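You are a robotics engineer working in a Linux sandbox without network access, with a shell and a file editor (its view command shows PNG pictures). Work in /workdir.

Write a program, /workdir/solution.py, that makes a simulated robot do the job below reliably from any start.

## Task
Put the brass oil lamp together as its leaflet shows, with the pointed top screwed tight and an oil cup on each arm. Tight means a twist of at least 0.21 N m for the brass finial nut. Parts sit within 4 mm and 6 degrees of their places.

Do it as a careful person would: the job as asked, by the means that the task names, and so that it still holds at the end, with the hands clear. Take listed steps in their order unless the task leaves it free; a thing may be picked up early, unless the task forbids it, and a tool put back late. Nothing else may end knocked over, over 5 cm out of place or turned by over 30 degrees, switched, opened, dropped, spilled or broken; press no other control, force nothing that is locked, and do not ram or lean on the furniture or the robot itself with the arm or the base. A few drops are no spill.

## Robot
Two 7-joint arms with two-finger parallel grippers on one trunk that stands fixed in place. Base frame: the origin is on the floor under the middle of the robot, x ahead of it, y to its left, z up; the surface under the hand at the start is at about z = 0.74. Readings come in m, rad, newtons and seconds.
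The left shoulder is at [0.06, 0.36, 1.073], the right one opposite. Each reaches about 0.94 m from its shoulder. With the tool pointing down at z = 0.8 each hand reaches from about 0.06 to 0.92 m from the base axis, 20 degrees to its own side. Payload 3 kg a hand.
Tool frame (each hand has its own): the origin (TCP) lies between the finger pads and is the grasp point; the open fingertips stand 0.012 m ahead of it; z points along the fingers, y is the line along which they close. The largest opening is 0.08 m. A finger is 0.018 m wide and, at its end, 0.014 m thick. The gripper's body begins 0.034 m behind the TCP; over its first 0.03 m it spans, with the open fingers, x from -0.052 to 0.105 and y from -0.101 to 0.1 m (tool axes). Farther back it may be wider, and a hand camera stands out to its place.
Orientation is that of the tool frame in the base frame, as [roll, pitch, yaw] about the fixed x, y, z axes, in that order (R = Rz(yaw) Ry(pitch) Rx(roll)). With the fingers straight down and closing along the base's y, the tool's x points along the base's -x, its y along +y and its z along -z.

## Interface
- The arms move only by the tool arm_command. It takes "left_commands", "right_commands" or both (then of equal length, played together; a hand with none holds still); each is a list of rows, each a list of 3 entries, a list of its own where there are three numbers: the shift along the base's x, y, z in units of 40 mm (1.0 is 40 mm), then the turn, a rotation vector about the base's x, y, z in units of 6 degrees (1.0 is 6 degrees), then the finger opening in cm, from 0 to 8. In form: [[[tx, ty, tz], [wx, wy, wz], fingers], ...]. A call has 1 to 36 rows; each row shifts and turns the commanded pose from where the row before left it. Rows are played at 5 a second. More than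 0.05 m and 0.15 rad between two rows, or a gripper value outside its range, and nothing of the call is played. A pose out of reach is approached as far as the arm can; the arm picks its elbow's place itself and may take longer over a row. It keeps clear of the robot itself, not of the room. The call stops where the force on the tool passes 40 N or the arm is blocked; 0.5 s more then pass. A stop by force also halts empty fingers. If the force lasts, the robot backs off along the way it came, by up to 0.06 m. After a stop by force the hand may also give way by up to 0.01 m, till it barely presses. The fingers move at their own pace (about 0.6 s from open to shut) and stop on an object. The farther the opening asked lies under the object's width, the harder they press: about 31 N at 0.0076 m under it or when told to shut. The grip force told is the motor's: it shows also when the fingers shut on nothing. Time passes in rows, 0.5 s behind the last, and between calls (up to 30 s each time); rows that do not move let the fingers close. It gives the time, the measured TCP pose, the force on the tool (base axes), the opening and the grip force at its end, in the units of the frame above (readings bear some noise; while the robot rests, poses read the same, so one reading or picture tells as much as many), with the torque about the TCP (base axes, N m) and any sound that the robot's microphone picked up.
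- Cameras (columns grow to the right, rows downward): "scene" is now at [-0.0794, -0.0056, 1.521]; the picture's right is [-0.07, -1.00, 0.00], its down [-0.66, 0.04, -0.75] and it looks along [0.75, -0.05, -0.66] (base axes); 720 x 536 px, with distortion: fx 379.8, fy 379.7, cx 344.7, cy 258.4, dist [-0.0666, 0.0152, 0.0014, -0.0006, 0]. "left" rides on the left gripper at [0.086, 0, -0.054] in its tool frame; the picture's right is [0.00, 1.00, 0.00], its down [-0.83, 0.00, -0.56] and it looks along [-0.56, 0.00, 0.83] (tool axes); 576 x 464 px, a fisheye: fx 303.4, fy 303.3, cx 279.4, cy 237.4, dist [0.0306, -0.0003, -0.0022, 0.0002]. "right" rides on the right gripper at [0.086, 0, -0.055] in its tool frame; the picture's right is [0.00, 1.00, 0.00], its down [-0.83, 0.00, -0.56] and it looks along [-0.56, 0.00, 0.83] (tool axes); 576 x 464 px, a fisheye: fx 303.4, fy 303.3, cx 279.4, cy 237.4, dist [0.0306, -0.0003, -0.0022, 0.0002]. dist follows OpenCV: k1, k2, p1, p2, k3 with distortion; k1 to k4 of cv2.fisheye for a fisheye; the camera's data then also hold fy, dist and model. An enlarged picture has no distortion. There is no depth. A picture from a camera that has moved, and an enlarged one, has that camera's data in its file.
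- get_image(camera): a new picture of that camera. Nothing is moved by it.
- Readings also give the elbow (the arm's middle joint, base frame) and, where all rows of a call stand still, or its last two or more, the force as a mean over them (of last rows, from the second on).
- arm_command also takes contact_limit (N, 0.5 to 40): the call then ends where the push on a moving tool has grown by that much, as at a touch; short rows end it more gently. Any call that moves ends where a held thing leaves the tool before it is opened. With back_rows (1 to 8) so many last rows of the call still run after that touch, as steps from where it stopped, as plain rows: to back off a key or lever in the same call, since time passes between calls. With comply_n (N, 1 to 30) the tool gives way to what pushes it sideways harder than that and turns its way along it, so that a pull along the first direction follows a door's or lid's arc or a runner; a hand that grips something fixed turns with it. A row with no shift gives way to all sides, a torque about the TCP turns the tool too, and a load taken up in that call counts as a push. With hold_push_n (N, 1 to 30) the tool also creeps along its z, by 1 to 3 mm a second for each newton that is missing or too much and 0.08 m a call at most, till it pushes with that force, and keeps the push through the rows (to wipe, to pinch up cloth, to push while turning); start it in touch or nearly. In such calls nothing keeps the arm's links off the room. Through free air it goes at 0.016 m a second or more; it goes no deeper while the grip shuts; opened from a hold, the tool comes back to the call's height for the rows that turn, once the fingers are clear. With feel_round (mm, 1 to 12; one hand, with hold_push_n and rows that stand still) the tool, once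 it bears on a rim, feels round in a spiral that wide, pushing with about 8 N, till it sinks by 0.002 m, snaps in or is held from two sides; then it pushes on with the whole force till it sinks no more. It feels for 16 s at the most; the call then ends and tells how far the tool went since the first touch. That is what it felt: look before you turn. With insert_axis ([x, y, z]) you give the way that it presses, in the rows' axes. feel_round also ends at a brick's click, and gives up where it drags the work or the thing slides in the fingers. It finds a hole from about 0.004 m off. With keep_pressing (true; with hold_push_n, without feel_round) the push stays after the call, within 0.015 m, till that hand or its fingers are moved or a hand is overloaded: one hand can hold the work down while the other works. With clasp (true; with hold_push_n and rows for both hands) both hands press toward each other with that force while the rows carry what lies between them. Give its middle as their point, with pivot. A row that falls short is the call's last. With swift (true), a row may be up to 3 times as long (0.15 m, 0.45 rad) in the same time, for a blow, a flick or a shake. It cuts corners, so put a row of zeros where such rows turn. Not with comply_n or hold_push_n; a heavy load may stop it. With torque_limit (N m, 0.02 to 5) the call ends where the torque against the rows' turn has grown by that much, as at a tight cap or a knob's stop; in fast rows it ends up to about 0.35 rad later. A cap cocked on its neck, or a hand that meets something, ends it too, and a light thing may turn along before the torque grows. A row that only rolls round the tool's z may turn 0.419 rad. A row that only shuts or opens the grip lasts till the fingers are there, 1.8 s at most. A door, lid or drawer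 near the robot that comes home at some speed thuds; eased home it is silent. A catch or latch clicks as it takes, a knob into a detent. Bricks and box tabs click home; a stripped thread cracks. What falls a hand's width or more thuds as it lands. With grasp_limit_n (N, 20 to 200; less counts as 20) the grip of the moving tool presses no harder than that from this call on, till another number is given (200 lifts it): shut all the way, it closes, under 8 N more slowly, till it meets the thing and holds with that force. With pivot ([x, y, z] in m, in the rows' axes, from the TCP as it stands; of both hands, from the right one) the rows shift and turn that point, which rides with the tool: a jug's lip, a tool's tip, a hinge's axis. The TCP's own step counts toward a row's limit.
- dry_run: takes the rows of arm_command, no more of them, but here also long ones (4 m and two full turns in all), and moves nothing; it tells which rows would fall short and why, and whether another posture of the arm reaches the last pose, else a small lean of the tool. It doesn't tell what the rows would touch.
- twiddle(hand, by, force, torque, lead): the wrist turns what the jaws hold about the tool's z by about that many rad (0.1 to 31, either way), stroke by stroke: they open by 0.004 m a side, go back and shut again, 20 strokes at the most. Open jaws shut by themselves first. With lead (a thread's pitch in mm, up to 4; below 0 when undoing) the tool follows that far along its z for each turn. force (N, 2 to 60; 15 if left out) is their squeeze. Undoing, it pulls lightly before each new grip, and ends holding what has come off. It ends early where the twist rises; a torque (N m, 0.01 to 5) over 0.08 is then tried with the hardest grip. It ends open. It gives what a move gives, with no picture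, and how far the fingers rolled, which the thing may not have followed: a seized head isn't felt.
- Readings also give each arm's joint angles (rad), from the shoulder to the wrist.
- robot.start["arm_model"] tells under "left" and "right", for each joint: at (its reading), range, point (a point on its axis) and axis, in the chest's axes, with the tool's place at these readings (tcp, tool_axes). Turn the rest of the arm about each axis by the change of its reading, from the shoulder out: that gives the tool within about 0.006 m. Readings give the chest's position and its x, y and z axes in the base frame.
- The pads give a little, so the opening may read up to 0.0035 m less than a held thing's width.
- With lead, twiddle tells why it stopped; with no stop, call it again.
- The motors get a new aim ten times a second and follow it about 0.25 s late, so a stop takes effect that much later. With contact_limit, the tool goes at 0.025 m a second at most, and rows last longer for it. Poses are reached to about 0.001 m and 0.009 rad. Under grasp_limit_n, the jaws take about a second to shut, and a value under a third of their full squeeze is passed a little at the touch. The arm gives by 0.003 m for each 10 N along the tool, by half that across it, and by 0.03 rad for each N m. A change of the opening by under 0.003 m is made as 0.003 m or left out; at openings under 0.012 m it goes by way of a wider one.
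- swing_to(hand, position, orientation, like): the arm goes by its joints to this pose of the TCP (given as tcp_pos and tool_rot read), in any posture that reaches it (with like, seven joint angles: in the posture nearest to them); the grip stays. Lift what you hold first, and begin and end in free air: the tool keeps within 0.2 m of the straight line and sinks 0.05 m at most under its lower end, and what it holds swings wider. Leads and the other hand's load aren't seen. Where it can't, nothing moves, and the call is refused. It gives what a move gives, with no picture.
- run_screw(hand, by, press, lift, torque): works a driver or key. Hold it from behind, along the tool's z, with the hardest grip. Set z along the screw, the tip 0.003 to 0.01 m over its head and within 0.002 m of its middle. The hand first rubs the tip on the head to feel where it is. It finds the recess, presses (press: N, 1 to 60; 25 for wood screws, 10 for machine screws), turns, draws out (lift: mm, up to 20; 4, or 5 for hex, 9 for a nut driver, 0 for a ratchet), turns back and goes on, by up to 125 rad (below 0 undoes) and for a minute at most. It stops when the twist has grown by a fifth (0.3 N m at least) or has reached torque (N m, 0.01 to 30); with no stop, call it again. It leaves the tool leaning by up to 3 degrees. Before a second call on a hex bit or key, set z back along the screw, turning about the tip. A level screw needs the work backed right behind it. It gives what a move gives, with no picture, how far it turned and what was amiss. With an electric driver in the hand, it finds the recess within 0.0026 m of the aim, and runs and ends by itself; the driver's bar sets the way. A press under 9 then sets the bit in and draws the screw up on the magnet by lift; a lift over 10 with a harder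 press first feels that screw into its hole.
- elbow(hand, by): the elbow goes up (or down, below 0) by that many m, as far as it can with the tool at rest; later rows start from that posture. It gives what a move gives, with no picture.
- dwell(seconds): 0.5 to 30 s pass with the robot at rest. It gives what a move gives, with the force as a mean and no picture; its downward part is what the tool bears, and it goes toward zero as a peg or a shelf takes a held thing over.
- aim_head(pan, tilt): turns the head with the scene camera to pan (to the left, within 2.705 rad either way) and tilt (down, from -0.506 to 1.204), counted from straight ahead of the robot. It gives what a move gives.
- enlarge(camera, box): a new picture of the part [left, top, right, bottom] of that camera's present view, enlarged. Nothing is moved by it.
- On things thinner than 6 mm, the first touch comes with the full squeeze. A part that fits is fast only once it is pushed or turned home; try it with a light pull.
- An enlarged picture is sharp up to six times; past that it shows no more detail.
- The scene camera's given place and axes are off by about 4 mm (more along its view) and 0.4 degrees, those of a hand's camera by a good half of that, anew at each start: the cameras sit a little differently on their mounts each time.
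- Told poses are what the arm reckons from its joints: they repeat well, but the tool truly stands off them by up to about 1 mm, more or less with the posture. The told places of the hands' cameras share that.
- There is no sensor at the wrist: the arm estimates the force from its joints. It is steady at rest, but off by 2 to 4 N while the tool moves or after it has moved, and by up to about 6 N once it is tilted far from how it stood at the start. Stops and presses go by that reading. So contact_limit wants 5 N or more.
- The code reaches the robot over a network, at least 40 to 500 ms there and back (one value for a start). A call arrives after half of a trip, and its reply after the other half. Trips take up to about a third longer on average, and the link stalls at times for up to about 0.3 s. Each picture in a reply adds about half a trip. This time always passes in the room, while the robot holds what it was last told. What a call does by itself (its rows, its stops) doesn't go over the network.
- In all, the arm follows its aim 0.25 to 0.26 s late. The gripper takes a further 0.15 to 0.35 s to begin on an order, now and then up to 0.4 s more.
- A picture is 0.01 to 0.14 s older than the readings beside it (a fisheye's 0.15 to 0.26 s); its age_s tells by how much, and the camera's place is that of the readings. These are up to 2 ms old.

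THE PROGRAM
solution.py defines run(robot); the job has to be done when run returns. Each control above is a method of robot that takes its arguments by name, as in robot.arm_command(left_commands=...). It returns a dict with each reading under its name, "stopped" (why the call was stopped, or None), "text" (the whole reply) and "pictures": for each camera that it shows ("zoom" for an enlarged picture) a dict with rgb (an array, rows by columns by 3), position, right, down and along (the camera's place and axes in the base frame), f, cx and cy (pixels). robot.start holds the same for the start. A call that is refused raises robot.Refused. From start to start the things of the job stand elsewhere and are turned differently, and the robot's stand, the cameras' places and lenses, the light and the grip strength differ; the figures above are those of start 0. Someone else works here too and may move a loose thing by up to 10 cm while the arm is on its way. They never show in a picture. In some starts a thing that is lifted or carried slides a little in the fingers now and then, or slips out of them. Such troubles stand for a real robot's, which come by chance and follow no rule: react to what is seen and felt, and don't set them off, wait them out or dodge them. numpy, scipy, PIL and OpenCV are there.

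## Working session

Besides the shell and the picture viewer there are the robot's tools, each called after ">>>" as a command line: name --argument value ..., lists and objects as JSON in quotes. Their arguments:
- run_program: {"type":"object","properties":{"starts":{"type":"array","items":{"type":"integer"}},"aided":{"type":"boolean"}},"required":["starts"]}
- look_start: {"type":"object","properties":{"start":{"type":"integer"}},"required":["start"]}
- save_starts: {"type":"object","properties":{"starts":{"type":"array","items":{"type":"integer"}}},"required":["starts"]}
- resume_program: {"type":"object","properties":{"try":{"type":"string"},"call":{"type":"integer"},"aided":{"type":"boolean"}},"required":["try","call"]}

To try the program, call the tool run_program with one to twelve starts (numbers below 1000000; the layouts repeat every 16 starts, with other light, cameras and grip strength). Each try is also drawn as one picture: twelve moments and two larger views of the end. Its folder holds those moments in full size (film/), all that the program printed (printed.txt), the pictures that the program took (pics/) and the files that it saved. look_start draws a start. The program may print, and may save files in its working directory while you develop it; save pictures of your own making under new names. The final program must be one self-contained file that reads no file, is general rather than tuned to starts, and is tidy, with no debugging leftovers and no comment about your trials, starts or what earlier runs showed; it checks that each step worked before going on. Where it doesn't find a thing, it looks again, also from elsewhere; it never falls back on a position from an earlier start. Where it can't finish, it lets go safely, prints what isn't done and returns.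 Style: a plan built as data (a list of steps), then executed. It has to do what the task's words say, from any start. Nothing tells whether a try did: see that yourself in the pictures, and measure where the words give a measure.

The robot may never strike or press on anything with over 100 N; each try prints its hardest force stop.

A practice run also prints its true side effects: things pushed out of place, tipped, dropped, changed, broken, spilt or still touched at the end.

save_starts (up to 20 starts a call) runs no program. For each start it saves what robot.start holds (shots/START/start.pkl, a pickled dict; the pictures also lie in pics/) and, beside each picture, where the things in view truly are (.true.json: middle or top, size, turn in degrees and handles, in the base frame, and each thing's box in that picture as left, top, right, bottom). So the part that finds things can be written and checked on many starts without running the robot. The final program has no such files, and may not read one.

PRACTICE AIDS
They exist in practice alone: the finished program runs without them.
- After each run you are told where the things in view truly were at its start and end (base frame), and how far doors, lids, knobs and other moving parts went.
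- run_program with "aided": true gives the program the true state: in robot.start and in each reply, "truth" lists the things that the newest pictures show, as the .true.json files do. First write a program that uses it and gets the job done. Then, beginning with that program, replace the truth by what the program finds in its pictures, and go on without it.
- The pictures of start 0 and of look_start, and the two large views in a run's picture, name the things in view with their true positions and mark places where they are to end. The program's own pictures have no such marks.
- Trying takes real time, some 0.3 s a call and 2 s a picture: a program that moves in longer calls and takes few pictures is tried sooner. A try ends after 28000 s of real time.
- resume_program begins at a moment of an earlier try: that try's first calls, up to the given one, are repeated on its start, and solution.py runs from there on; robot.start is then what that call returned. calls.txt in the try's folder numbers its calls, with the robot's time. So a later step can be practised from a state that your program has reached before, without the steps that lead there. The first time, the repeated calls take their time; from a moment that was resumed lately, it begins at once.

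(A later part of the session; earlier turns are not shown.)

```bash
cd /workdir/w; cat src/70_choices.py src/90_plan.py
```

```text
# ------------------------------------------------------------------ choosing grasps and places

YAWS = np.arange(0, 360, 15)[:, None] * DEG
GRASP_TILTS = np.r_[-48:33:8, 36] * DEG
PLACING_TILTS = np.arange(-24, 57, 8) * DEG
SIDE_TILT = 54 * DEG        # from this tilt on, the rod passes the hand by
DEEPEST = 32 * MM           # otherwise the pads go this far below the rod's tip at most
SPARE_OPENING = 20 * MM
HOVER = 13 * MM             # how far above the rod or a socket a part is lined up
WAIST = 114 * MM            # drawn at this height, the lamp slides and does not tip
WAIST_OPENING = 65 * MM
RUN_UP = 12 * MM            # how far from the lamp's foot the fingers are set down to push it
ABOVE_RAIL = TABLE_Z + RAIL_HEIGHT + 1.5 * MM
EASY_REACH = 0.74           # from the shoulder, measured level


def in_hand(thing, tool):
    """A part's pose in the tool frame; of two like ends, the one toward the hand counts as its top."""
    pose = inverse(tool) @ thing.pose
    upended = pose @ frame(Z * thing.kind.height, about(X, np.pi))
    return upended if thing.kind.reversible and pose[2, 2] > 0 else pose


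@dataclass
class Grasp:
    hand: Hand
    thing: Thing
    stance: np.ndarray
    opening: float
    cost: float

    @property
    def upright_tilt(self):
        return upright_tilt(in_hand(self.thing, tool_at(self.stance)))


def cheapest(stances, costs, purpose):
    if not np.isfinite(costs).any():
        raise Setback(f"the hand finds no stance to {purpose}")
    return stances.reshape(-1, 5)[np.argmin(costs)]


def rated(hand, room, thing, stances, opening, extra=0, halo=4 * MM, floor=0):
    """Those of some stances at which the open hand can come down round a part, as grasps.
    What seems to stand within a halo round the part is taken for the part or its shadow, and
    what lies below a floor does not count."""
    obstacles = room.obstacles(thing, keep=lambda points: (thing.shape.distance(points) > halo)
                               & (points[:, 2] > floor))
    costs = hand.cost([stances, backed_off(stances)], obstacles, opening).max(0) + extra
    failures = sum(length(wrap(stances - failed) * [20, 20, 20, 1, 0.3]) < 35 * DEG
                   for failed in room.mishaps)
    costs += np.where(failures < 3, 8 * failures, np.inf)
    fingers, surface = hand_shape(opening), thing.shape.surface
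    return [Grasp(hand, thing, stance, opening, cost)
            for stance, cost in zip(stances.reshape(-1, 5), costs.ravel())
            if np.isfinite(cost)
            and fingers.distance(carry(inverse(tool_at(stance)), surface)).min() > -MM]


def grasps(hand, room, thing):
    """The ways in which a hand can take a part across its axis."""
    kind, axis = thing.kind, thing.pose[:3, 2]
    height, width = (kind.grip_z, kind.width) if axis[2] > 0.75 else (kind.lying_grip_z, 2 * kind.radius)
    yaws, tilts = YAWS, GRASP_TILTS
    if kind.symmetry:
        yaws = np.arctan2(thing.pose[1, 0], thing.pose[0, 0]) + np.arange(0, 360, 36)[:, None] * DEG
    elif abs(axis[2]) < 0.95:
        yaws = np.arctan2(axis[1], axis[0]) + np.array([[0], [np.pi]])
        tilts = np.arange(-48, 41, 3) * DEG
    point = carry(thing.pose, Z * height)
    point[2] = max(point[2], TABLE_Z + max(15 * MM, height * thing.upright))
    if kind is COLLAR and thing.upright:
        # On its taper only the pads' lowest corners bear. They stay a little short of the axis,
        # because beyond it they would squeeze the collar out.
        lead = (kind.grip_z - kind.bearing_z) * np.sin(45 * DEG - tilts) - 2.5 * MM
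        point = point + (lead * (tilts > 20 * DEG))[:, None] * spun(X, yaws)
    stances, opening = stances_at(point, yaws, tilts), width + SPARE_OPENING
    options = rated(hand, room, thing, stances, opening)
    if options or not room.by_the_rail(thing):
        return options
    # Beside the rail, the fingertips stay just above it.
    heights = np.maximum(stances[..., 2], ABOVE_RAIL + tip_depth(tilts))
    return rated(hand, room, thing, at_height(stances, heights), opening, extra=4, floor=ABOVE_RAIL)


def fingertip_grasps(hand, room, thing):
    """Ways to pinch a far or hemmed-in part by its free side, so as to slide it to where it can be
    taken properly. The bracket is pinched by a socket; shut fingers are set inside the dish's rim."""
    kind, point, axis = thing.kind, thing.middle, thing.pose[:3, 2]
    heading, opening, halo = hand.bearing(point), min(2 * kind.radius + 0.035, 0.075), 4 * MM
    way = -spun(X, heading)
    if hand.distance(point) < EASY_REACH + 0.04:
        ways = spun(X, YAWS[:, 0])
        way, halo = ways[np.argmax(room.elbow_room(point + 0.04 * ways, without=thing))], 10 * MM
    if abs(axis[2]) < 0.95:
        heading = np.arctan2(axis[1], axis[0])
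    height, extra = max(15 * MM, kind.grip_z * thing.upright), np.arange(10)
    offsets = np.outer(extra, 2 * MM * way)
    if kind is BRACKET:
        offsets, opening, height = SPOKES[:, :3, 0] @ thing.pose[:3, :3].T * ARM_LENGTH, 0.04, 15 * MM
        extra = 4 * (1 - unit(offsets) @ way)
    elif kind is DISH:
        rim = (min(thing.shape.surface, key=hand.distance) - point) * [1, 1, 0]
        offsets, opening, height = rim - 12 * MM * unit(rim) + np.outer(extra, 2 * MM * Z), 0.0, 15 * MM
    stances = stances_at(np.r_[point[:2], TABLE_Z + height] + offsets[:, None, None],
                         heading + YAWS[::2], np.array([-46, -24, 0, 16, 30, 34, 38]) * DEG)
    return rated(hand, room, thing, stances, opening, extra[:, None, None], halo)


def girths(kind, heights):
    """The lamp's largest radius from some heights upward, by the time that a part is wanted."""
    lamp = Lamp(frame(Z * (TABLE_Z + 0.015)))
    lamp.stack, lamp.cups = STACK[:(STACK + [CUP]).index(kind)], range(len(SOCKETS) * (kind is CUP))
    points = combined(lamp.things).surface
    points = points[np.argsort(-points[:, 2])]
    return np.interp(-heights, -points[:, 2], np.maximum.accumulate(length(points[:, :2])), left=-1)


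def clearances(hand, options, retreat, places):
    """For each of a hand's grasps of a part, the room that a lamp at each place would leave it."""
    stances = np.array([[grasp.stance, backed_off(grasp.stance, retreat)] for grasp in options])
    corners = hand_shape(options[0].opening).surface
    outline = np.vstack([corners * [1, share, 1] for share in (0, 0.5, 1)])
    links = hand.posture(stances.reshape(-1, 5))[1].reshape(len(options), 2, -1, 3)
    centres = np.concatenate([links, carry(tool_at(stances), outline)], 2).reshape(len(options), -1, 3)
    radii = np.tile(np.r_[hand.LINK_RADII + 0.01, np.full(len(outline), 2 * MM)], 2)
    needed = radii + girths(options[0].thing.kind, centres[..., 2] - radii)
    return [np.min(cdist(places[:, :2], points[:, :2]) - need, 1)
            for points, need in zip(centres, needed)]


def hindrance(hands, room, thing, places):
    """By how much a lamp at these places would stand in the way of the hands that take a part."""
    bare, least = copy(room), np.full(len(places), 0.15)
    bare.lamp = None
    for ways, retreat, trouble in ((grasps, 0.07, 0), (fingertip_grasps, 0.1, 0.01)):
        options = {hand: ways(hand, bare, thing) for hand in hands}
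        for hand in filter(options.get, hands):
            for grasp, space in zip(options[hand], clearances(hand, options[hand], retreat, places)):
                backward = thing.upright * ramp(grasp.stance[4], 10 * DEG, -30 * DEG)
                least = np.minimum(least, np.maximum(0.025 - space, 0) + trouble
                                   + 0.001 * grasp.cost + 0.02 * backward)
        if any(options.values()):
            break
    return least


def needs_swivel(kind):
    return kind in SEATS and SEATS[kind][2, 3] + kind.grip_z < ROD.height - DEEPEST - 0.02


def descents(hand, room, kind, yaws):
    """Side stances that bring a part down the rod to its seat or short of it, and their costs."""
    short = np.array([0, 4, 9, 16, 25, 40, 60])[:, None, None] * MM
    stances = stances_at(carry(room.lamp.part(kind).pose, Z * kind.grip_z) + short[..., None] * Z,
                         yaws, SIDE_TILT)
    obstacles = room.obstacles(keep=lambda points: length((points - room.lamp.place)[:, :2]) > 0.035)
    costs = hand.cost([stances, backed_off(stances)], obstacles, kind.width + SPARE_OPENING).max(0)
    return stances, costs + np.sqrt(short / MM)


def rod_places(hand, room, kind, tilts):
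    """The stances from which a part can be put onto the rod, by yaw and tilt, and their costs."""
    lamp, opening = room.lamp, kind.width + SPARE_OPENING
    above = stances_at(lamp.tip + Z * (HOVER + kind.grip_z), YAWS, tilts)
    obstacles = room.obstacles(keep=lambda points: length((points - lamp.place)[:, :2]) > 0.035)
    costs = hand.cost([above, at_height(above, lamp.tip[2] - 0.02)], obstacles, opening).max(0)
    if needs_swivel(kind):
        costs += descents(hand, room, kind, YAWS)[1].min(0) + np.abs(tilts - 36 * DEG) / (7 * DEG)
        costs = np.where(tilts > -DEG, costs, np.inf)
    else:
        costs += np.abs(tilts - (8 if kind is FINIAL else 16) * DEG) / (20 * DEG)
    return above, np.where(tilts < 46 * DEG, costs, np.inf)


def socket_places(hand, room, kind, tilts):
    """The stances from which a cup can be put into a free socket, and their costs."""
    stances, costs = [], []
    for socket in set(range(len(SOCKETS))) - room.lamp.cups:
        seat = room.lamp.cup(socket).pose[:3, 3]
        seated = stances_at(seat + Z * kind.grip_z, YAWS, tilts)
        obstacles = room.obstacles(keep=lambda points: (length(points - seat) > 0.05)
                                   | (points[:, 2] > seat[2] + 0.015))
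        stances.append(moved(seated, Z * (HOVER + 11 * MM)))
        at_work, withdrawn, coming = hand.cost(
            [seated, backed_off(seated), backed_off(stances[-1], 0.02)], obstacles, kind.width + 0.012)
        # Sockets far from both shoulders come first: cups beside them would leave no room to lean.
        can_wait = 8 * ramp(hand.distance(seat * [[1, 1, 1], [1, -1, 1]]).min(), 0.79, 0.77)
        costs.append(np.maximum(at_work, coming) + np.minimum(withdrawn, 12) / 3 + can_wait)
    return np.array(stances), np.array(costs)


def lamp_grips(hand, room, shift):
    """The stances in which a hand can slide the lamp over the table, and their costs: it is drawn
    by its waist or, once the bracket is in the way of that, pushed by its foot."""
    stances = stances_at(room.lamp.place + Z * WAIST, YAWS, np.array([60, 66, 72, -72]) * DEG)
    if room.lamp.armed:
        tilts = np.array([-40, -28, -16, 16, 24, 32]) * DEG
        stances = stances_at(room.lamp.place - (FOOT.radius + RUN_UP) * unit(shift) + Z * 16 * MM,
                             np.arctan2(shift[1], shift[0]) + np.pi * (tilts < 0), tilts)
    ends = moved(stances, shift)
    taking = hand.cost([stances, backed_off(stances)], room.obstacles(), WAIST_OPENING)
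    drawing = hand.cost([moved(stances, shift / 2), ends, backed_off(ends)],
                        room.obstacles(lamp=False), WAIST_OPENING)
    return stances, taking.max(0) + drawing.max(0)


def table_places(hand, room, taker):
    """Stances that put the held part down for a taker, as upright as can be, and their costs."""
    held = hand.held
    space = room.elbow_room(room.spots) - held.kind.radius
    unease = (8 * ramp(space, 0.09, 0.01) ** 2 + 30 * np.maximum(hand.distance(room.spots) - 0.68, 0)
              + 80 * np.maximum(taker.distance(room.spots) - EASY_REACH, 0)
              + 8 * length(room.spots[:, :2] - [0.64, 0]) + 3 * room.brink(room.spots)
              + 2 * room.near_lamp(room.spots) + 8 * ramp(length(room.spots - room.lamp.goal), 0.2, 0.1))
    chosen = np.argsort(unease)[:72:12]

    tilts = np.arange(-51, 43, 3) * DEG
    tilts[np.abs(tilts - upright_tilt(held.pose)) < 1.5 * DEG] = upright_tilt(held.pose)
    tools = tool_at(stances_at(np.zeros(3), YAWS[::2], tilts))
    axes = (tools @ held.pose)[..., :3, 2]
    lean = np.arccos(np.clip(axes[..., 2], -1, 1))
    # A part that cannot be stood up at once is laid down with its top toward the robot.
    attitude = np.where(lean < (50 if held.kind is COLLAR else 30) * DEG, lean / (4 * DEG),
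                        np.where(np.abs(lean - 103 * DEG) < 4 * DEG, 24 + 4 * axes[..., 0], np.inf))
    height = np.maximum(-carry(tools, held.shape.surface)[..., 2].min(-1), 15 * MM)
    usable = np.isfinite(attitude)
    stances = stances_at(room.spots[chosen, None, None] + height[..., None] * Z, YAWS[::2], tilts)
    stances = stances[:, usable]
    costs = hand.cost([stances, backed_off(stances), moved(stances, Z * 0.04)], room.obstacles(),
                      hand.gap + 2 * SPARE_OPENING, hand.load).max(0)
    return stances, costs + attitude[usable] + unease[chosen, None]


# ------------------------------------------------------------------ the plan

@dataclass(frozen=True)
class Step:
    goal: str
    action: Callable[[Workshop], None]
    done: Callable[[Workshop], bool]


def on_lamp(test):
    return lambda shop: shop.room.lamp is not None and test(shop.room.lamp)


def threading(kind):
    return Step(f"put the {kind.name} on the rod", lambda shop: shop.thread(kind),
                on_lamp(lambda lamp: kind in lamp.stack))


def fitting_cup(number):
    return Step(f"put oil cup {number} on its arm", Workshop.fit_cup,
                on_lamp(lambda lamp: len(lamp.cups) >= number))


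PLAN = [
    Step("find the lamp's foot", Workshop.find_foot, on_lamp(lambda lamp: True)),
    threading(COLLAR),
    threading(DISH),
    threading(VASE),
    threading(BEAD),
    Step("draw the lamp within easy reach", Workshop.settle_lamp,
         on_lamp(lambda lamp: lamp.settled or lamp.armed)),
    threading(BRACKET),
    threading(REEL),
    threading(FINIAL),
    Step("screw the finial tight", Workshop.screw_tight, on_lamp(lambda lamp: lamp.tight)),
    *(fitting_cup(number) for number in range(1, len(SOCKETS) + 1)),
    Step("stand back and check the lamp", Workshop.inspect, lambda shop: shop.inspected),
]
TRIES_PER_STEP = 6
TROUBLES = (Setback, ValueError, IndexError, RuntimeError, cv2.error)   # the latter from odd pictures


def run(robot):
    shop, tries, unsure = Workshop(robot), Counter(), False
    while pending := [step for step in PLAN if not step.done(shop)]:
        step = pending[0]
        if tries[step] >= TRIES_PER_STEP:
            break
        try:
            if unsure:
                shop.stand_back()
                shop.survey()
                unsure = False
            else:
                print(f"Next: {step.goal}.")
                tries[step] += 1
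                step.action(shop)
        except TROUBLES as setback:
            print(f"Setback: {setback}.")
            tries[step] += unsure
            unsure = True
    if pending:
        with suppress(*TROUBLES):
            shop.stand_back()
        print("Not done: " + "; ".join(step.goal for step in pending) + ".")
    else:
        print("The lamp is assembled.")
```

```bash
cd /workdir/w; cat src/80_skills.py | head -330
```

```text
# ------------------------------------------------------------------ the work

TIGHT_TORQUE = 0.21     # N m
TORQUE_MARGIN = 0.035
FARTHEST_STAND = 0.755  # from a shoulder; beyond it, the lamp's far sockets are hard to reach
SHORTEST_SLIDE = 0.018  # a shorter move of the lamp may be lost in the play of arm and stem
HIDDEN = 0.025          # a part that the lamp hinders by this much can hardly be taken
# Where a part is tried on the rod or in a socket, one try after another: forward and to the left.
NUDGES = np.array([0 * X, 0 * X, -X, X, Y, -Y]) * 2.5 * MM


class Workshop:
    """The robot at its table, and all that it can do there."""

    def __init__(self, robot):
        self.link = Link(robot)
        self.head, self.room = Head(self.link), Room()
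        self.hands = [Hand(self.link, side) for side in ("left", "right")]
        self.inspected = False

    # -- looking

    def park(self, *hands):
        for hand in hands:
            if length(hand.stance - hand.berth) > 0.03:
                hand.travel(hand.berth, self.room)
            if hand.drift[UPPER_ARM] > 0.15:
                hand.swing(hand.berth)

    def go(self, hand, stance):
        self.park(*(other for other in self.hands if other is not hand))
        if hand.drift[UPPER_ARM] > 90 * DEG and not hand.held:
            self.park(hand)
        hand.travel(stance, self.room)

    def survey(self, wanted=None):
        """With the arms out of the way, look over the lamp and the whole table."""
        room = self.room
        self.park(*self.hands)
        overview = self.head.overview()
        first, lamp_seen = room.lamp is None, False
        if not first:
            around = room.lamp.place + grid([-0.16, 0.16], [-0.18, 0.18], [0, 0.2])
            view = self.head.close_up(overview, around)
            lamp_seen = room.lamp.sight(view)
            if lamp_seen:
                room.lamp.review(view)
        for sides in ([-0.13, 0.52], [-0.62, 0.03]):
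            half = grid([0.55, 1.1], sides, [TABLE_Z, TABLE_Z + 0.06])
            view = self.head.close_up(overview, np.vstack([half, [0.3, 0, TABLE_Z]]))
            lamp_seen = first or lamp_seen or room.lamp.sight(view, reach=0.22)
            room.update(view, wanted=wanted)
        room.spots, room.fixed = furniture(overview, room.loose + room.built)
        if first:
            misfit = room.misfit([hand.first_view for hand in self.hands])
            self.head.offset += misfit
            room.shift(misfit)
        if not lamp_seen:
            raise Setback("the lamp is not to be seen standing on the table")

    def search(self, found, kind):
        """Look with the head, then with the hands from several places, until something is found."""
        wanted = None if kind is FOOT else kind
        if not found():
            self.survey(wanted)
        for x, y in ((0.66, 0.28), (0.76, 0.12), (0.62, -0.06), (0.42, 0.1)):
            for hand in self.hands:
                if not found():
                    place = np.array([x, -y * hand.inward, 1.08])
                    self.go(hand, stances_at(place, hand.bearing(place), -4 * DEG))
                    self.look_about(hand, place, wanted, 0.55)
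        if not found():
            raise Setback(f"the {kind.name} is nowhere to be seen")
        return found()

    def find_foot(self):
        self.search(lambda: self.room.lamp, FOOT)

    def look_about(self, hand, place, wanted, radius=0.14):
        """Take note of the parts that a hand's camera shows around a place."""
        return self.room.update(hand.look(), lambda points: length(points - place) < radius, wanted)

    def look_at_lamp(self, hand):
        """Take a picture of the lamp; returns it, or None if the lamp turns out to have moved."""
        lamp, view = self.room.lamp, hand.look()
        before = carry(lamp.pose, X * ARM_LENGTH), lamp.place
        seen = lamp.sight(view, cover=hand.load.placed(hand.tool))
        shift = length(np.subtract(before, (carry(lamp.pose, X * ARM_LENGTH), lamp.place))).max()
        if seen and shift < 0.012:
            return view
        if not seen or lamp.cups:
            self.survey()
        return None

    def inspect(self):
        self.survey()
        self.inspected = len(self.room.lamp.cups) == len(SOCKETS)

    # -- taking parts

    def reach_for(self, grasp, ways):
        """Bring the fingers to a part; returns the grasp as a closer look has corrected it, or
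        None if that look calls for another plan."""
        hand, room, expected = grasp.hand, self.room, grasp.thing
        hand.opening = grasp.opening
        self.go(hand, backed_off(grasp.stance))
        found = self.look_about(hand, expected.middle, expected.kind)
        same = [thing for thing in found if thing.kind is expected.kind
                and length(thing.middle - expected.middle) < 0.025]
        if not same and expected in room.loose:
            room.loose.remove(expected)
            room.mishaps.append(grasp.stance)
        alike = [(new.cost + turn / (4 * DEG), new) for thing in same for new in ways(hand, room, thing)
                 if (turn := length(wrap(new.stance[3:] - grasp.stance[3:]))) < 17 * DEG]
        if not alike:
            return None
        grasp = min(alike, key=lambda option: option[0])[1]
        hand.move(backed_off(grasp.stance, 0.05))
        hand.feel(grasp.stance)
        if hand.short_of(grasp.stance) > 5 * MM:
            # If a fingertip has come down on the rail, the part is taken from just above that.
            raised = at_height(grasp.stance, ABOVE_RAIL + tip_depth(grasp.stance[4]))
            if not (room.by_the_rail(grasp.thing) and -MM < raised[2] - hand.stance[2] < 6 * MM):
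                raise Setback(f"the fingers met something on their way to the {expected.kind.name}")
            hand.feel(at_height(hand.stance, raised[2] + MM), raised)
        room.loose.remove(grasp.thing)
        return grasp

    @staticmethod
    def grip(grasp):
        hand, kind = grasp.hand, grasp.thing.kind
        hand.shut()
        if not 3 * MM < hand.gap < grasp.opening - 0.012:
            raise Setback(f"the fingers did not get hold of the {kind.name}")
        held = in_hand(grasp.thing, hand.tool)
        held = turned(held, rot(between(held[:3, 2], held[:3, 2] * [1, 0, 1])), PAD)
        hand.held = Thing(kind, shifted(held, -held[1, 3] * Y))

    def lift(self, hand):
        """Raise the held part, away from the table's edge, and look at it."""
        raised = moved(hand.stance, Z * 0.018)
        ends = moved(raised, Z * 0.03 + 0.025 * spun(X, YAWS[::2, 0]))
        strain, space = hand.assess(ends, self.room.obstacles(), hand.gap, hand.load)
        costs = strain + 20 * ramp(space, 0.03, -0.02) ** 2 + 5 * self.room.brink(ends)
        end = cheapest(ends, costs, f"lift the {hand.held.kind.name}")
        hand.move(raised, end, pace=0.008, slop=0.02)
        hand.see_load(hand.look())

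    @staticmethod
    def let_go(hand, spare=SPARE_OPENING):
        hand.open(hand.gap + spare)
        distances = np.array([0.065, 0.05, 0.035, 0.02])
        retreats = backed_off(hand.stance, distances[:, None])
        reachable = np.isfinite(hand.posture(retreats)[0]) | (distances == distances[-1])
        hand.move(retreats[reachable][0], slop=0.03)

    def set_down(self, hand):
        """Put the held part on the table, and see how it has come to lie."""
        kind = hand.held.kind
        own_job = kind is not CUP and hand.distance(self.room.lamp.place) < 0.86
        stance = cheapest(*table_places(hand, self.room, hand if own_job else self.lamp_hand),
                          f"put the {kind.name} down")
        self.go(hand, moved(stance, Z * 0.04))
        hand.feel(stance, force=6)
        self.let_go(hand, 2 * SPARE_OPENING)
        self.look_about(hand, stance[:3], kind)

    def draw_nearer(self, grasp):
        """Slide a part over the table, pinched or under the fingertips, to where it is handier."""
        hand, thing, room = grasp.hand, grasp.thing, self.room
        if grasp.opening:
            self.grip(grasp)
        else:
            hand.feel(moved(hand.stance, Z * -4 * MM), force=6, pace=CREEPING)
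        ways = spun(X, hand.bearing(hand.stance) + YAWS[:, 0])
        shifts = ways * np.linspace(0.02, 0.09, 6)[:, None, None]
        tracks = moved(hand.stance, shifts + Z * (2 * MM if hand.held else -1.2 * MM))
        obstacles = room.obstacles(keep=lambda points: thing.shape.distance(points) > 4 * MM)
        load = thing.shape.placed(inverse(hand.tool))
        costs = hand.cost(moved(grasp.stance, shifts), obstacles, hand.gap + SPARE_OPENING, load)
        brink, space = room.brink(thing.middle + shifts), room.elbow_room(thing.middle + shifts)
        possible = np.isfinite(np.cumsum(costs, 0)) & (brink < max(0.7, room.brink(thing.middle)))
        costs += (60 * np.maximum(hand.distance(tracks), EASY_REACH) + 2 * brink
                  + 3 * ramp(space - thing.kind.radius, 0.07, 0) ** 2)
        end = cheapest(tracks, np.where(possible, costs, np.inf), f"slide the {thing.kind.name} free")
        hand.feel(end, force=14)
        self.let_go(hand, 2 * SPARE_OPENING * bool(hand.held))
        self.look_about(hand, end[:3], thing.kind)

    def rate_grasps(self, thing):
        """All grasps of a part with their costs: to take it to its place, and to regrasp it."""
        direct, indirect, places = [], [], socket_places if thing.kind is CUP else rod_places
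        for hand in self.hands:
            options = grasps(hand, self.room, thing)
            if options:
                placing = places(hand, self.room, thing.kind, PLACING_TILTS)[1]
                placing = np.minimum(placing.reshape(-1, len(PLACING_TILTS)).min(0), 1e3)
            for grasp in options:
                tilt = grasp.upright_tilt
                direct.append((grasp.cost + np.interp(tilt, PLACING_TILTS, placing, 1e3, 1e3), grasp))
                lean = abs(tilt - np.clip(tilt, -45 * DEG, 33 * DEG))
                indirect.append((grasp.cost + lean / (4 * DEG), grasp))
        return [option for option in direct if option[0] < 60], indirect

    def pick_up(self, options):
        """Lift a part in the best of some rated grasps; returns the hand, or None if it has moved."""
        chosen = min(options, key=lambda option: option[0])[1]
        try:
            if grasp := self.reach_for(chosen, grasps):
                self.grip(grasp)
                self.lift(grasp.hand)
        except Setback:
            self.room.mishaps.append(chosen.stance)
            raise
        return grasp and grasp.hand

    def rearrange(self, things, options):
        """Put or slide one of some parts to a better place; returns whether any is within reach."""
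        if options:
            if hand := self.pick_up(options):
                self.set_down(hand)
            return True
        pinches = [grasp for hand in self.hands for thing in things
                   for grasp in fingertip_grasps(hand, self.room, thing)]
        chosen = min(pinches, key=lambda pinch: pinch.cost, default=None)
        if chosen and (grasp := self.reach_for(chosen, fingertip_grasps)):
            self.draw_nearer(grasp)
        return bool(pinches)

    def work_free(self, things, options, lamp_first=False):
        """Move a part that is hard to take, or what is in its way; returns False if nothing helps."""
        remedies = [lambda: self.rearrange(things, options), lambda: self.make_way(things[0])]
        if (lamp_first or not options) and not self.room.lamp.armed:
            remedies.reverse()
        return any(remedy() for remedy in remedies) or self.clear_track(things[0])

    def fetch(self, kind):
        """Take a part in a grasp that suits one of its places, regrasping it if need be."""
        def lying_about():
            things = [thing for thing in self.room.loose if thing.kind is kind]
            if kind is CUP:
                return sorted(things, key=lambda cup: -self.lamp_hand.distance(cup.middle))
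            return sorted(things, key=lambda thing: -thing.support)[:1]

        for _ in range(8):
            things, direct, indirect = self.search(lying_about, kind), [], []
            for thing in things:
                if not direct:
                    direct, more = self.rate_grasps(thing)
                    indirect = indirect or more
            if direct:
                if hand := self.pick_up(direct):
                    return hand
            elif not self.work_free(things, indirect, lamp_first=things[0].upright):
                raise Setback(f"the {kind.name} is out of reach")
        raise Setback(f"no grasp of the {kind.name} suits its place")

    # -- the lamp's place

    @property
    def lamp_hand(self):
        return min(self.hands, key=lambda hand: hand.distance(self.room.lamp.place))

    def stretch(self, places):
        """How far the nearer hand has to reach to places; the one beside the cups is preferred."""
        cups = [thing.middle for thing in self.room.loose if thing.kind is CUP] or [self.room.lamp.place]
        beside, other = sorted(self.hands, key=lambda hand: hand.distance(np.mean(cups, 0)))
        return np.minimum(beside.distance(places), other.distance(places) + 0.022)

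    def awkwardness(self, places, wanted):
        """By how much a lamp at these places is too far off, or in the way, for the work left."""
        stretch = self.stretch(places)
        total = (0.7 * np.maximum(stretch - 0.7, 0) + 2 * np.maximum(stretch - 0.73, 0)
                 + sum(np.maximum(hand.distance(places) - 0.81, 0) for hand in self.hands)
                 + 0.03 * self.room.brink(places))
        for thing in self.room.loose:
            by = hindrance(self.hands, self.room, thing, places)
            if thing is wanted:
                total += 4 * by + 15 * np.maximum(by - HIDDEN / 2, 0)
            total += (0.15 if needs_swivel(thing.kind) else 0.7) * by
        return total

    def better_stands(self, wanted, staying):
        """Some handier places to which the lamp can go in a straight line past the parts that are
        staying, the best one first."""
        room, here = copy(self.room), self.room.lamp.place
        room.loose = staying
        away = length(room.spots - here)
        spots = np.vstack([here, room.spots[(away > SHORTEST_SLIDE) & (away < 0.2)]])
        tracks = here + (spots - here) * np.linspace(0, 1, 12)[:, None, None]
        space = room.elbow_room(tracks, lamp=False) - FOOT.radius
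        costs = self.awkwardness(spots, wanted) + 0.13 * length(spots - here)
        gain = costs[0] - costs - 0.01 * ramp(space[-1], 0.04, 0.01)
        worthwhile = (gain > 0.008) & (space.min(0) > min(0.012, space[0, 0] - MM))
        return spots[worthwhile][np.argsort(-gain[worthwhile])][:200 if room.lamp.armed else 48:4]

    def lamp_move(self, wanted=None):
        """The hand, its stance and the goal for sliding the lamp to a handier place; or None."""
        room, lamp = self.room, self.room.lamp
        for goal in self.better_stands(wanted, room.loose):
            grips = {hand: lamp_grips(hand, room, goal - lamp.place) for hand in self.hands}
            hand = min(self.hands, key=lambda hand: grips[hand][1].min())
            if np.isfinite(grips[hand][1]).any():
                return hand, cheapest(*grips[hand], "move the lamp"), goal
        return None

    def make_way(self, wanted):
        """Slide the lamp out of the way of a wanted part; returns whether there is a better place."""
        if move := self.lamp_move(wanted):
            self.slide_lamp(*move)
        return bool(move)

    def bring_out_hidden(self):
        """Work at freeing a part that the lamp would hide at its goal; False if there is none."""
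        room, lamp = self.room, self.room.lamp
        return any(self.work_free([thing], self.rate_grasps(thing)[1])
                   for thing in room.loose if thing.kind not in lamp.stack
                   and hindrance(self.hands, room, thing, lamp.goal[None])[0] > HIDDEN)

    def clear_track(self, wanted=None):
        """Put aside a part that keeps the lamp from a handier place; False if there is none."""
        room, lamp = self.room, self.room.lamp
        goals = self.better_stands(wanted, [wanted] if wanted else [])
        if not len(goals):
            return False
        lamp.goal = goals[0]
        track = np.linspace(lamp.place, lamp.goal, 8)[:, :2]
        return any(self.rearrange([thing], self.rate_grasps(thing)[1])
                   for thing in room.loose if thing is not wanted
```

```bash
cd /workdir/w; cat src/80_skills.py | tail -n +331
```

```text
                   and cdist(track, thing.shape.surface[:, :2]).min() < FOOT.radius + 0.015)

    def settle_lamp(self):
        """Stand the lamp within easy reach; with the bracket on, it can only be pushed aside."""
        lamp = self.room.lamp
        for rounds_left in range(9, -1, -1):
            move = self.lamp_move()
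            lamp.goal = move[-1] if move else lamp.place
            if rounds_left > 4 and self.bring_out_hidden():
                continue
            if rounds_left and self.stretch(lamp.goal) > FARTHEST_STAND and self.clear_track():
                continue
            if not move or (self.slide_lamp(*move) and self.stretch(lamp.place) < FARTHEST_STAND):
                break
        lamp.stand = lamp.place

    def slide_lamp(self, hand, stance, goal):
        """Draw or push the lamp to a goal; returns False if it was not where it was thought to be."""
        lamp, hand.opening = self.room.lamp, WAIST_OPENING
        supposed = lamp.place
        self.go(hand, backed_off(stance))
        if self.look_at_lamp(hand) is None:
            return False
        stance = moved(stance, lamp.place - supposed)
        hand.feel(stance)
        if hand.short_of(stance) > 5 * MM:
            raise Setback("the fingers met something on their way to the lamp")
        if lamp.armed:
            stance = moved(stance, RUN_UP * unit(goal - lamp.place))
        else:
            hand.shut()
            if abs(hand.gap - 2 * (VASE if VASE in lamp.stack else ROD).radius) > 6 * MM:
                raise Setback("the fingers did not get hold of the lamp")
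        hand.feel(moved(stance, goal - lamp.place), force=20 + 6 * lamp.armed)
        lamp.pose = shifted(lamp.pose, (hand.stance - stance)[:3] * [1, 1, 0])
        self.let_go(hand, WAIST_OPENING - hand.gap)
        self.look_at_lamp(hand)
        return True

    # -- building

    def rod_bearing(self, hand, view):
        """The level direction across the line of sight, as long as the sighting is trusted, and
        the rod's coordinate along it; None if neither rod nor lamp is seen in its place."""
        lamp = self.room.lamp
        hand.see_load(view)
        across = unit(np.cross(Z, lamp.tip - view.eye))
        cover = hand.load.placed(hand.tool) + combined(lamp.things[1:])
        offset = rod_offset(view, lamp.tip, across, cover)
        if offset is not None:
            return np.r_[across, across @ lamp.tip + offset]
        return 0.3 * np.r_[across, across @ lamp.tip] if lamp.sight(view, reach=0.01) else None

    def line_up_on_rod(self, hand, nudge):
        """Bring the held part's bore over the rod's tip; returns False if the lamp has moved."""
        room, lamp, kind = self.room, self.room.lamp, hand.held.kind
        stances, costs = rod_places(hand, room, kind, upright_tilt(hand.held.pose)[None])
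        if kind.symmetry:
            # The bracket is turned so that even its farthest socket is well within reach.
            turns = (tool_at(stances) @ hand.held.pose)[..., :3, :3]
            sockets = carry(frame(lamp.place, turns), SOCKETS[:, :3, 3])
            costs = costs + 300 * self.stretch(sockets).max(-1)
        above = cheapest(stances, costs, f"put the {kind.name} on the rod")

        # The rod is sighted from both sides and from in front, which gives its distance too.
        asides = moved(above, grid([-0.03], [0.07, -0.07], [0.012]) @ about(Z, above[3]).T)
        asides = asides[np.isfinite(hand.cost(asides, room.obstacles(), hand.gap, hand.load))]
        first, *others = *sorted(asides, key=hand.short_of), above
        self.go(hand, first)
        hand.rest(1)
        view = self.look_at_lamp(hand)
        if view is None:
            return False
        bearings = [self.rod_bearing(hand, view)]
        for stance in [*others[:-1], self.over(hand, lamp.tip, above[3])]:
            hand.move(stance)
            hand.rest(1)
            bearings.append(self.rod_bearing(hand, hand.look()))
        if any(bearing is None for bearing in bearings):
            return False
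        across, coordinates = np.array(bearings)[:, :3], np.array(bearings)[:, 3]
        shift = np.linalg.solve(across.T @ across + 0.01 * np.eye(3),
                                across.T @ (coordinates - across @ lamp.tip))
        lamp.pose = shifted(lamp.pose, shift)
        hand.move(self.over(hand, lamp.tip + about(Z, above[3]) @ nudge, above[3]))
        return True

    @staticmethod
    def over(hand, target, yaw):
        """The stance that holds the part upright, its lower end just above a target."""
        return bringing(hand.held.pose[:3, 3], target + Z * HOVER, yaw, upright_tilt(hand.held.pose))

    @staticmethod
    def ease_down(hand, z, slop):
        """Lower a part along the rod, jiggling it where it catches; returns whether it got down."""
        goal, shares = at_height(hand.stance, z), np.linspace(0, 1, 9)
        for radius in np.array([0, 1.5, 2.2, 3]) * MM:
            if hand.stance[2] < z + slop:
                break
            if radius:
                circle = radius * spun(X, 2 * np.pi * shares) - np.outer(1 + shares, Z * MM)
                hand.feel(*moved(at_height(goal, hand.stance[2]), circle), force=15)
            hand.feel(goal, force=8)
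        return hand.stance[2] < z + slop

    def slide_down(self, hand):
        """Swivel the hand to the side of the threaded part, and bring that down to its seat."""
        kind, (yaw, tilt) = hand.held.kind, hand.stance[3:]
        pose, pivot = hand.tool @ hand.held.pose, carry(hand.held.pose, Z * hand.held.kind.bearing_z)
        tilts = np.r_[np.linspace(tilt, SIDE_TILT + DEG, 5)[1:], SIDE_TILT]
        hand.held = None        # from here on the rod guides the part, even if it slips
        hand.feel(*bringing(pivot, carry(hand.tool, pivot), yaw, tilts), force=15, pace=0.008)
        if hand.gap > kind.width / 2:
            stances, costs = descents(hand, self.room, kind, yaw)
            lowest = cheapest(stances, np.minimum(costs, 1e3 - stances[..., 2]), "lower the part")[2]
            seated = hand.stance[2] - pose[2, 3] + self.room.lamp.part(kind).pose[2, 3]
            self.ease_down(hand, max(seated + MM, lowest), 8 * MM)

    def thread(self, kind):
        """Put a part onto the rod and see that it sits in its place."""
        lamp, hand = self.room.lamp, self.fetch(kind)
        seat = lamp.part(kind).pose[2, 3]
        for nudge in NUDGES:
            if kind is BRACKET and not lamp.settled:
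                raise Setback("the lamp no longer stands where it was put")
            if not self.line_up_on_rod(hand, nudge):
                continue
            above = hand.stance
            on_tip = above[2] - HOVER
            lowest = max(lamp.tip[2] - (24 * MM if needs_swivel(kind) else DEEPEST),
                         on_tip - (lamp.tip[2] - seat) - 2 * MM)
            hand.feel(at_height(above, lowest), force=7, pace=CREEPING)
            if on_tip - hand.stance[2] > 2.3 * MM and self.ease_down(hand, lowest, 4.3 * MM):
                break
            hand.move(above, slop=0.02)
        else:
            raise Setback(f"the {kind.name} does not go onto the rod")
        spin = (hand.tool @ hand.held.pose)[:2, 0]
        if needs_swivel(kind):
            self.slide_down(hand)
        if kind.symmetry:
            lamp.pose = frame(lamp.place, about(Z, np.arctan2(spin[1], spin[0])))
        self.let_go(hand, kind.width + SPARE_OPENING - hand.gap)
        if lamp.evidence(hand.look(), lamp.part(kind)) < 0.4:
            raise Setback(f"the {kind.name} is not seen in its place")
        lamp.stack.append(kind)

    @staticmethod
    def twist_held(hand):
        """Turn the finial a little further; returns the torque that it then holds against."""
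        hand.shut()
        hand.play(np.zeros((4, 3)), np.tile(Z * -11 * DEG / 4, (4, 1)))
        gripped = hand.reading("ft_torque")[2]
        hand.open(FINIAL.width + 0.012)
        hand.rest()
        return gripped - hand.reading("ft_torque")[2]

    def screw_tight(self):
        """Run the finial down its thread, then tighten it until it bears the torque asked for."""
        lamp, hand = self.room.lamp, self.lamp_hand
        hand.opening = FINIAL.width + SPARE_OPENING
        yaw = hand.bearing(lamp.place) + hand.mid_yaw / 2
        self.go(hand, backed_off(stances_at(lamp.tip + Z * 0.02, yaw, 12 * DEG), 0.05))
        view = self.look_at_lamp(hand)
        if view is None:
            raise Setback("the lamp has moved")
        finial, support = max((fit(view, FINIAL, shifted(lamp.pose @ SEATS[FINIAL], Z * rise),
                                   (1.5, 1.5, 2, 0, 0, 0), combined(lamp.things[:-1]))
                               for rise in (0, THREAD_LENGTH)), key=lambda match: match[1])
        if support < 0.3:
            raise Setback("the finial is not seen on the rod")
        stance = stances_at(carry(finial, Z * (FINIAL.grip_z + MM)), yaw, 0)
        hand.move(backed_off(stance, 0.025))
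        hand.feel(stance)
        for _ in range(4):
            if self.link("twiddle", hand=hand.name, by=16, lead=THREAD_PITCH_MM,
                         torque=TIGHT_TORQUE + 2 * TORQUE_MARGIN)["stopped"]:
                break
        hand.open(FINIAL.width + 0.012)
        hand.move(stances_at(hand.stance, yaw + 55 * DEG, 0), pace=BRISK)
        # The fingers ride over the nut's corners, so only some twists meet its full resistance.
        firm_twists = itertools.accumulate(int(self.twist_held(hand) > TIGHT_TORQUE + TORQUE_MARGIN)
                                           for _ in range(12))
        tight = 2 in firm_twists
        hand.move(backed_off(hand.stance, 0.03), backed_off(hand.stance + [0, 0, 0, 0, 12 * DEG]))
        lamp.finial_rise = 0
        view = self.look_at_lamp(hand)
        if not tight or (view and lamp.evidence(view, lamp.part(FINIAL)) < 0.3):
            raise Setback("the finial is not tight yet")
        lamp.tight = True

    def fit_cup(self):
        """Put one cup into a free socket and see that it sits there."""
        room, lamp = self.room, self.room.lamp
        costs = [socket_places(hand, room, CUP, GRASP_TILTS[3:-1])[1] for hand in self.hands]
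        if np.isinf(costs).all() and not self.make_way(None):
            raise Setback("no free socket is within reach")
        hand = self.fetch(CUP)
        for nudge in NUDGES:
            above = cheapest(*socket_places(hand, room, CUP, upright_tilt(hand.held.pose)[None]),
                             "put the cup in a socket")
            socket = min(range(len(SOCKETS)),
                         key=lambda index: length(lamp.cup(index).middle - above[:3]))
            self.go(hand, backed_off(above, 0.02))
            hand.rest(1)
            view = self.look_at_lamp(hand)
            if view is None:
                continue
            hand.see_load(view)
            seat = lamp.cup(socket).pose[:3, 3]
            above = self.over(hand, seat + Z * 11 * MM + about(Z, above[3]) @ nudge, above[3])
            hand.move(above)
            hand.feel(moved(above, Z * -(HOVER + 15 * MM)), force=6, pace=CREEPING)
            if 7.5 * MM < above[2] - hand.stance[2] - HOVER < 14.3 * MM:
                break
            hand.move(above, slop=0.02)
        else:
            raise Setback("the cup does not go into its socket")
        self.let_go(hand, 0.012)
        if lamp.evidence(hand.look(), lamp.cup(socket)) < 0.4:
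            raise Setback("the cup is not seen in its socket")
        lamp.cups.add(socket)

    # -- after a setback

    def stand_back(self):
        """Put down whatever is held, open the hands and take them out of the way."""
        for hand in self.hands:
            if hand.held:
                self.set_down(hand)
            elif length(hand.stance - hand.berth) > 0.03:
                hand.open(max(hand.gap + 0.01, 0.05))
                if hand.assess(hand.stance[None], self.room.obstacles(), hand.gap)[1] < 0.025:
                    hand.move(backed_off(hand.stance, 0.05), slop=0.05)
        self.park(*self.hands)
```

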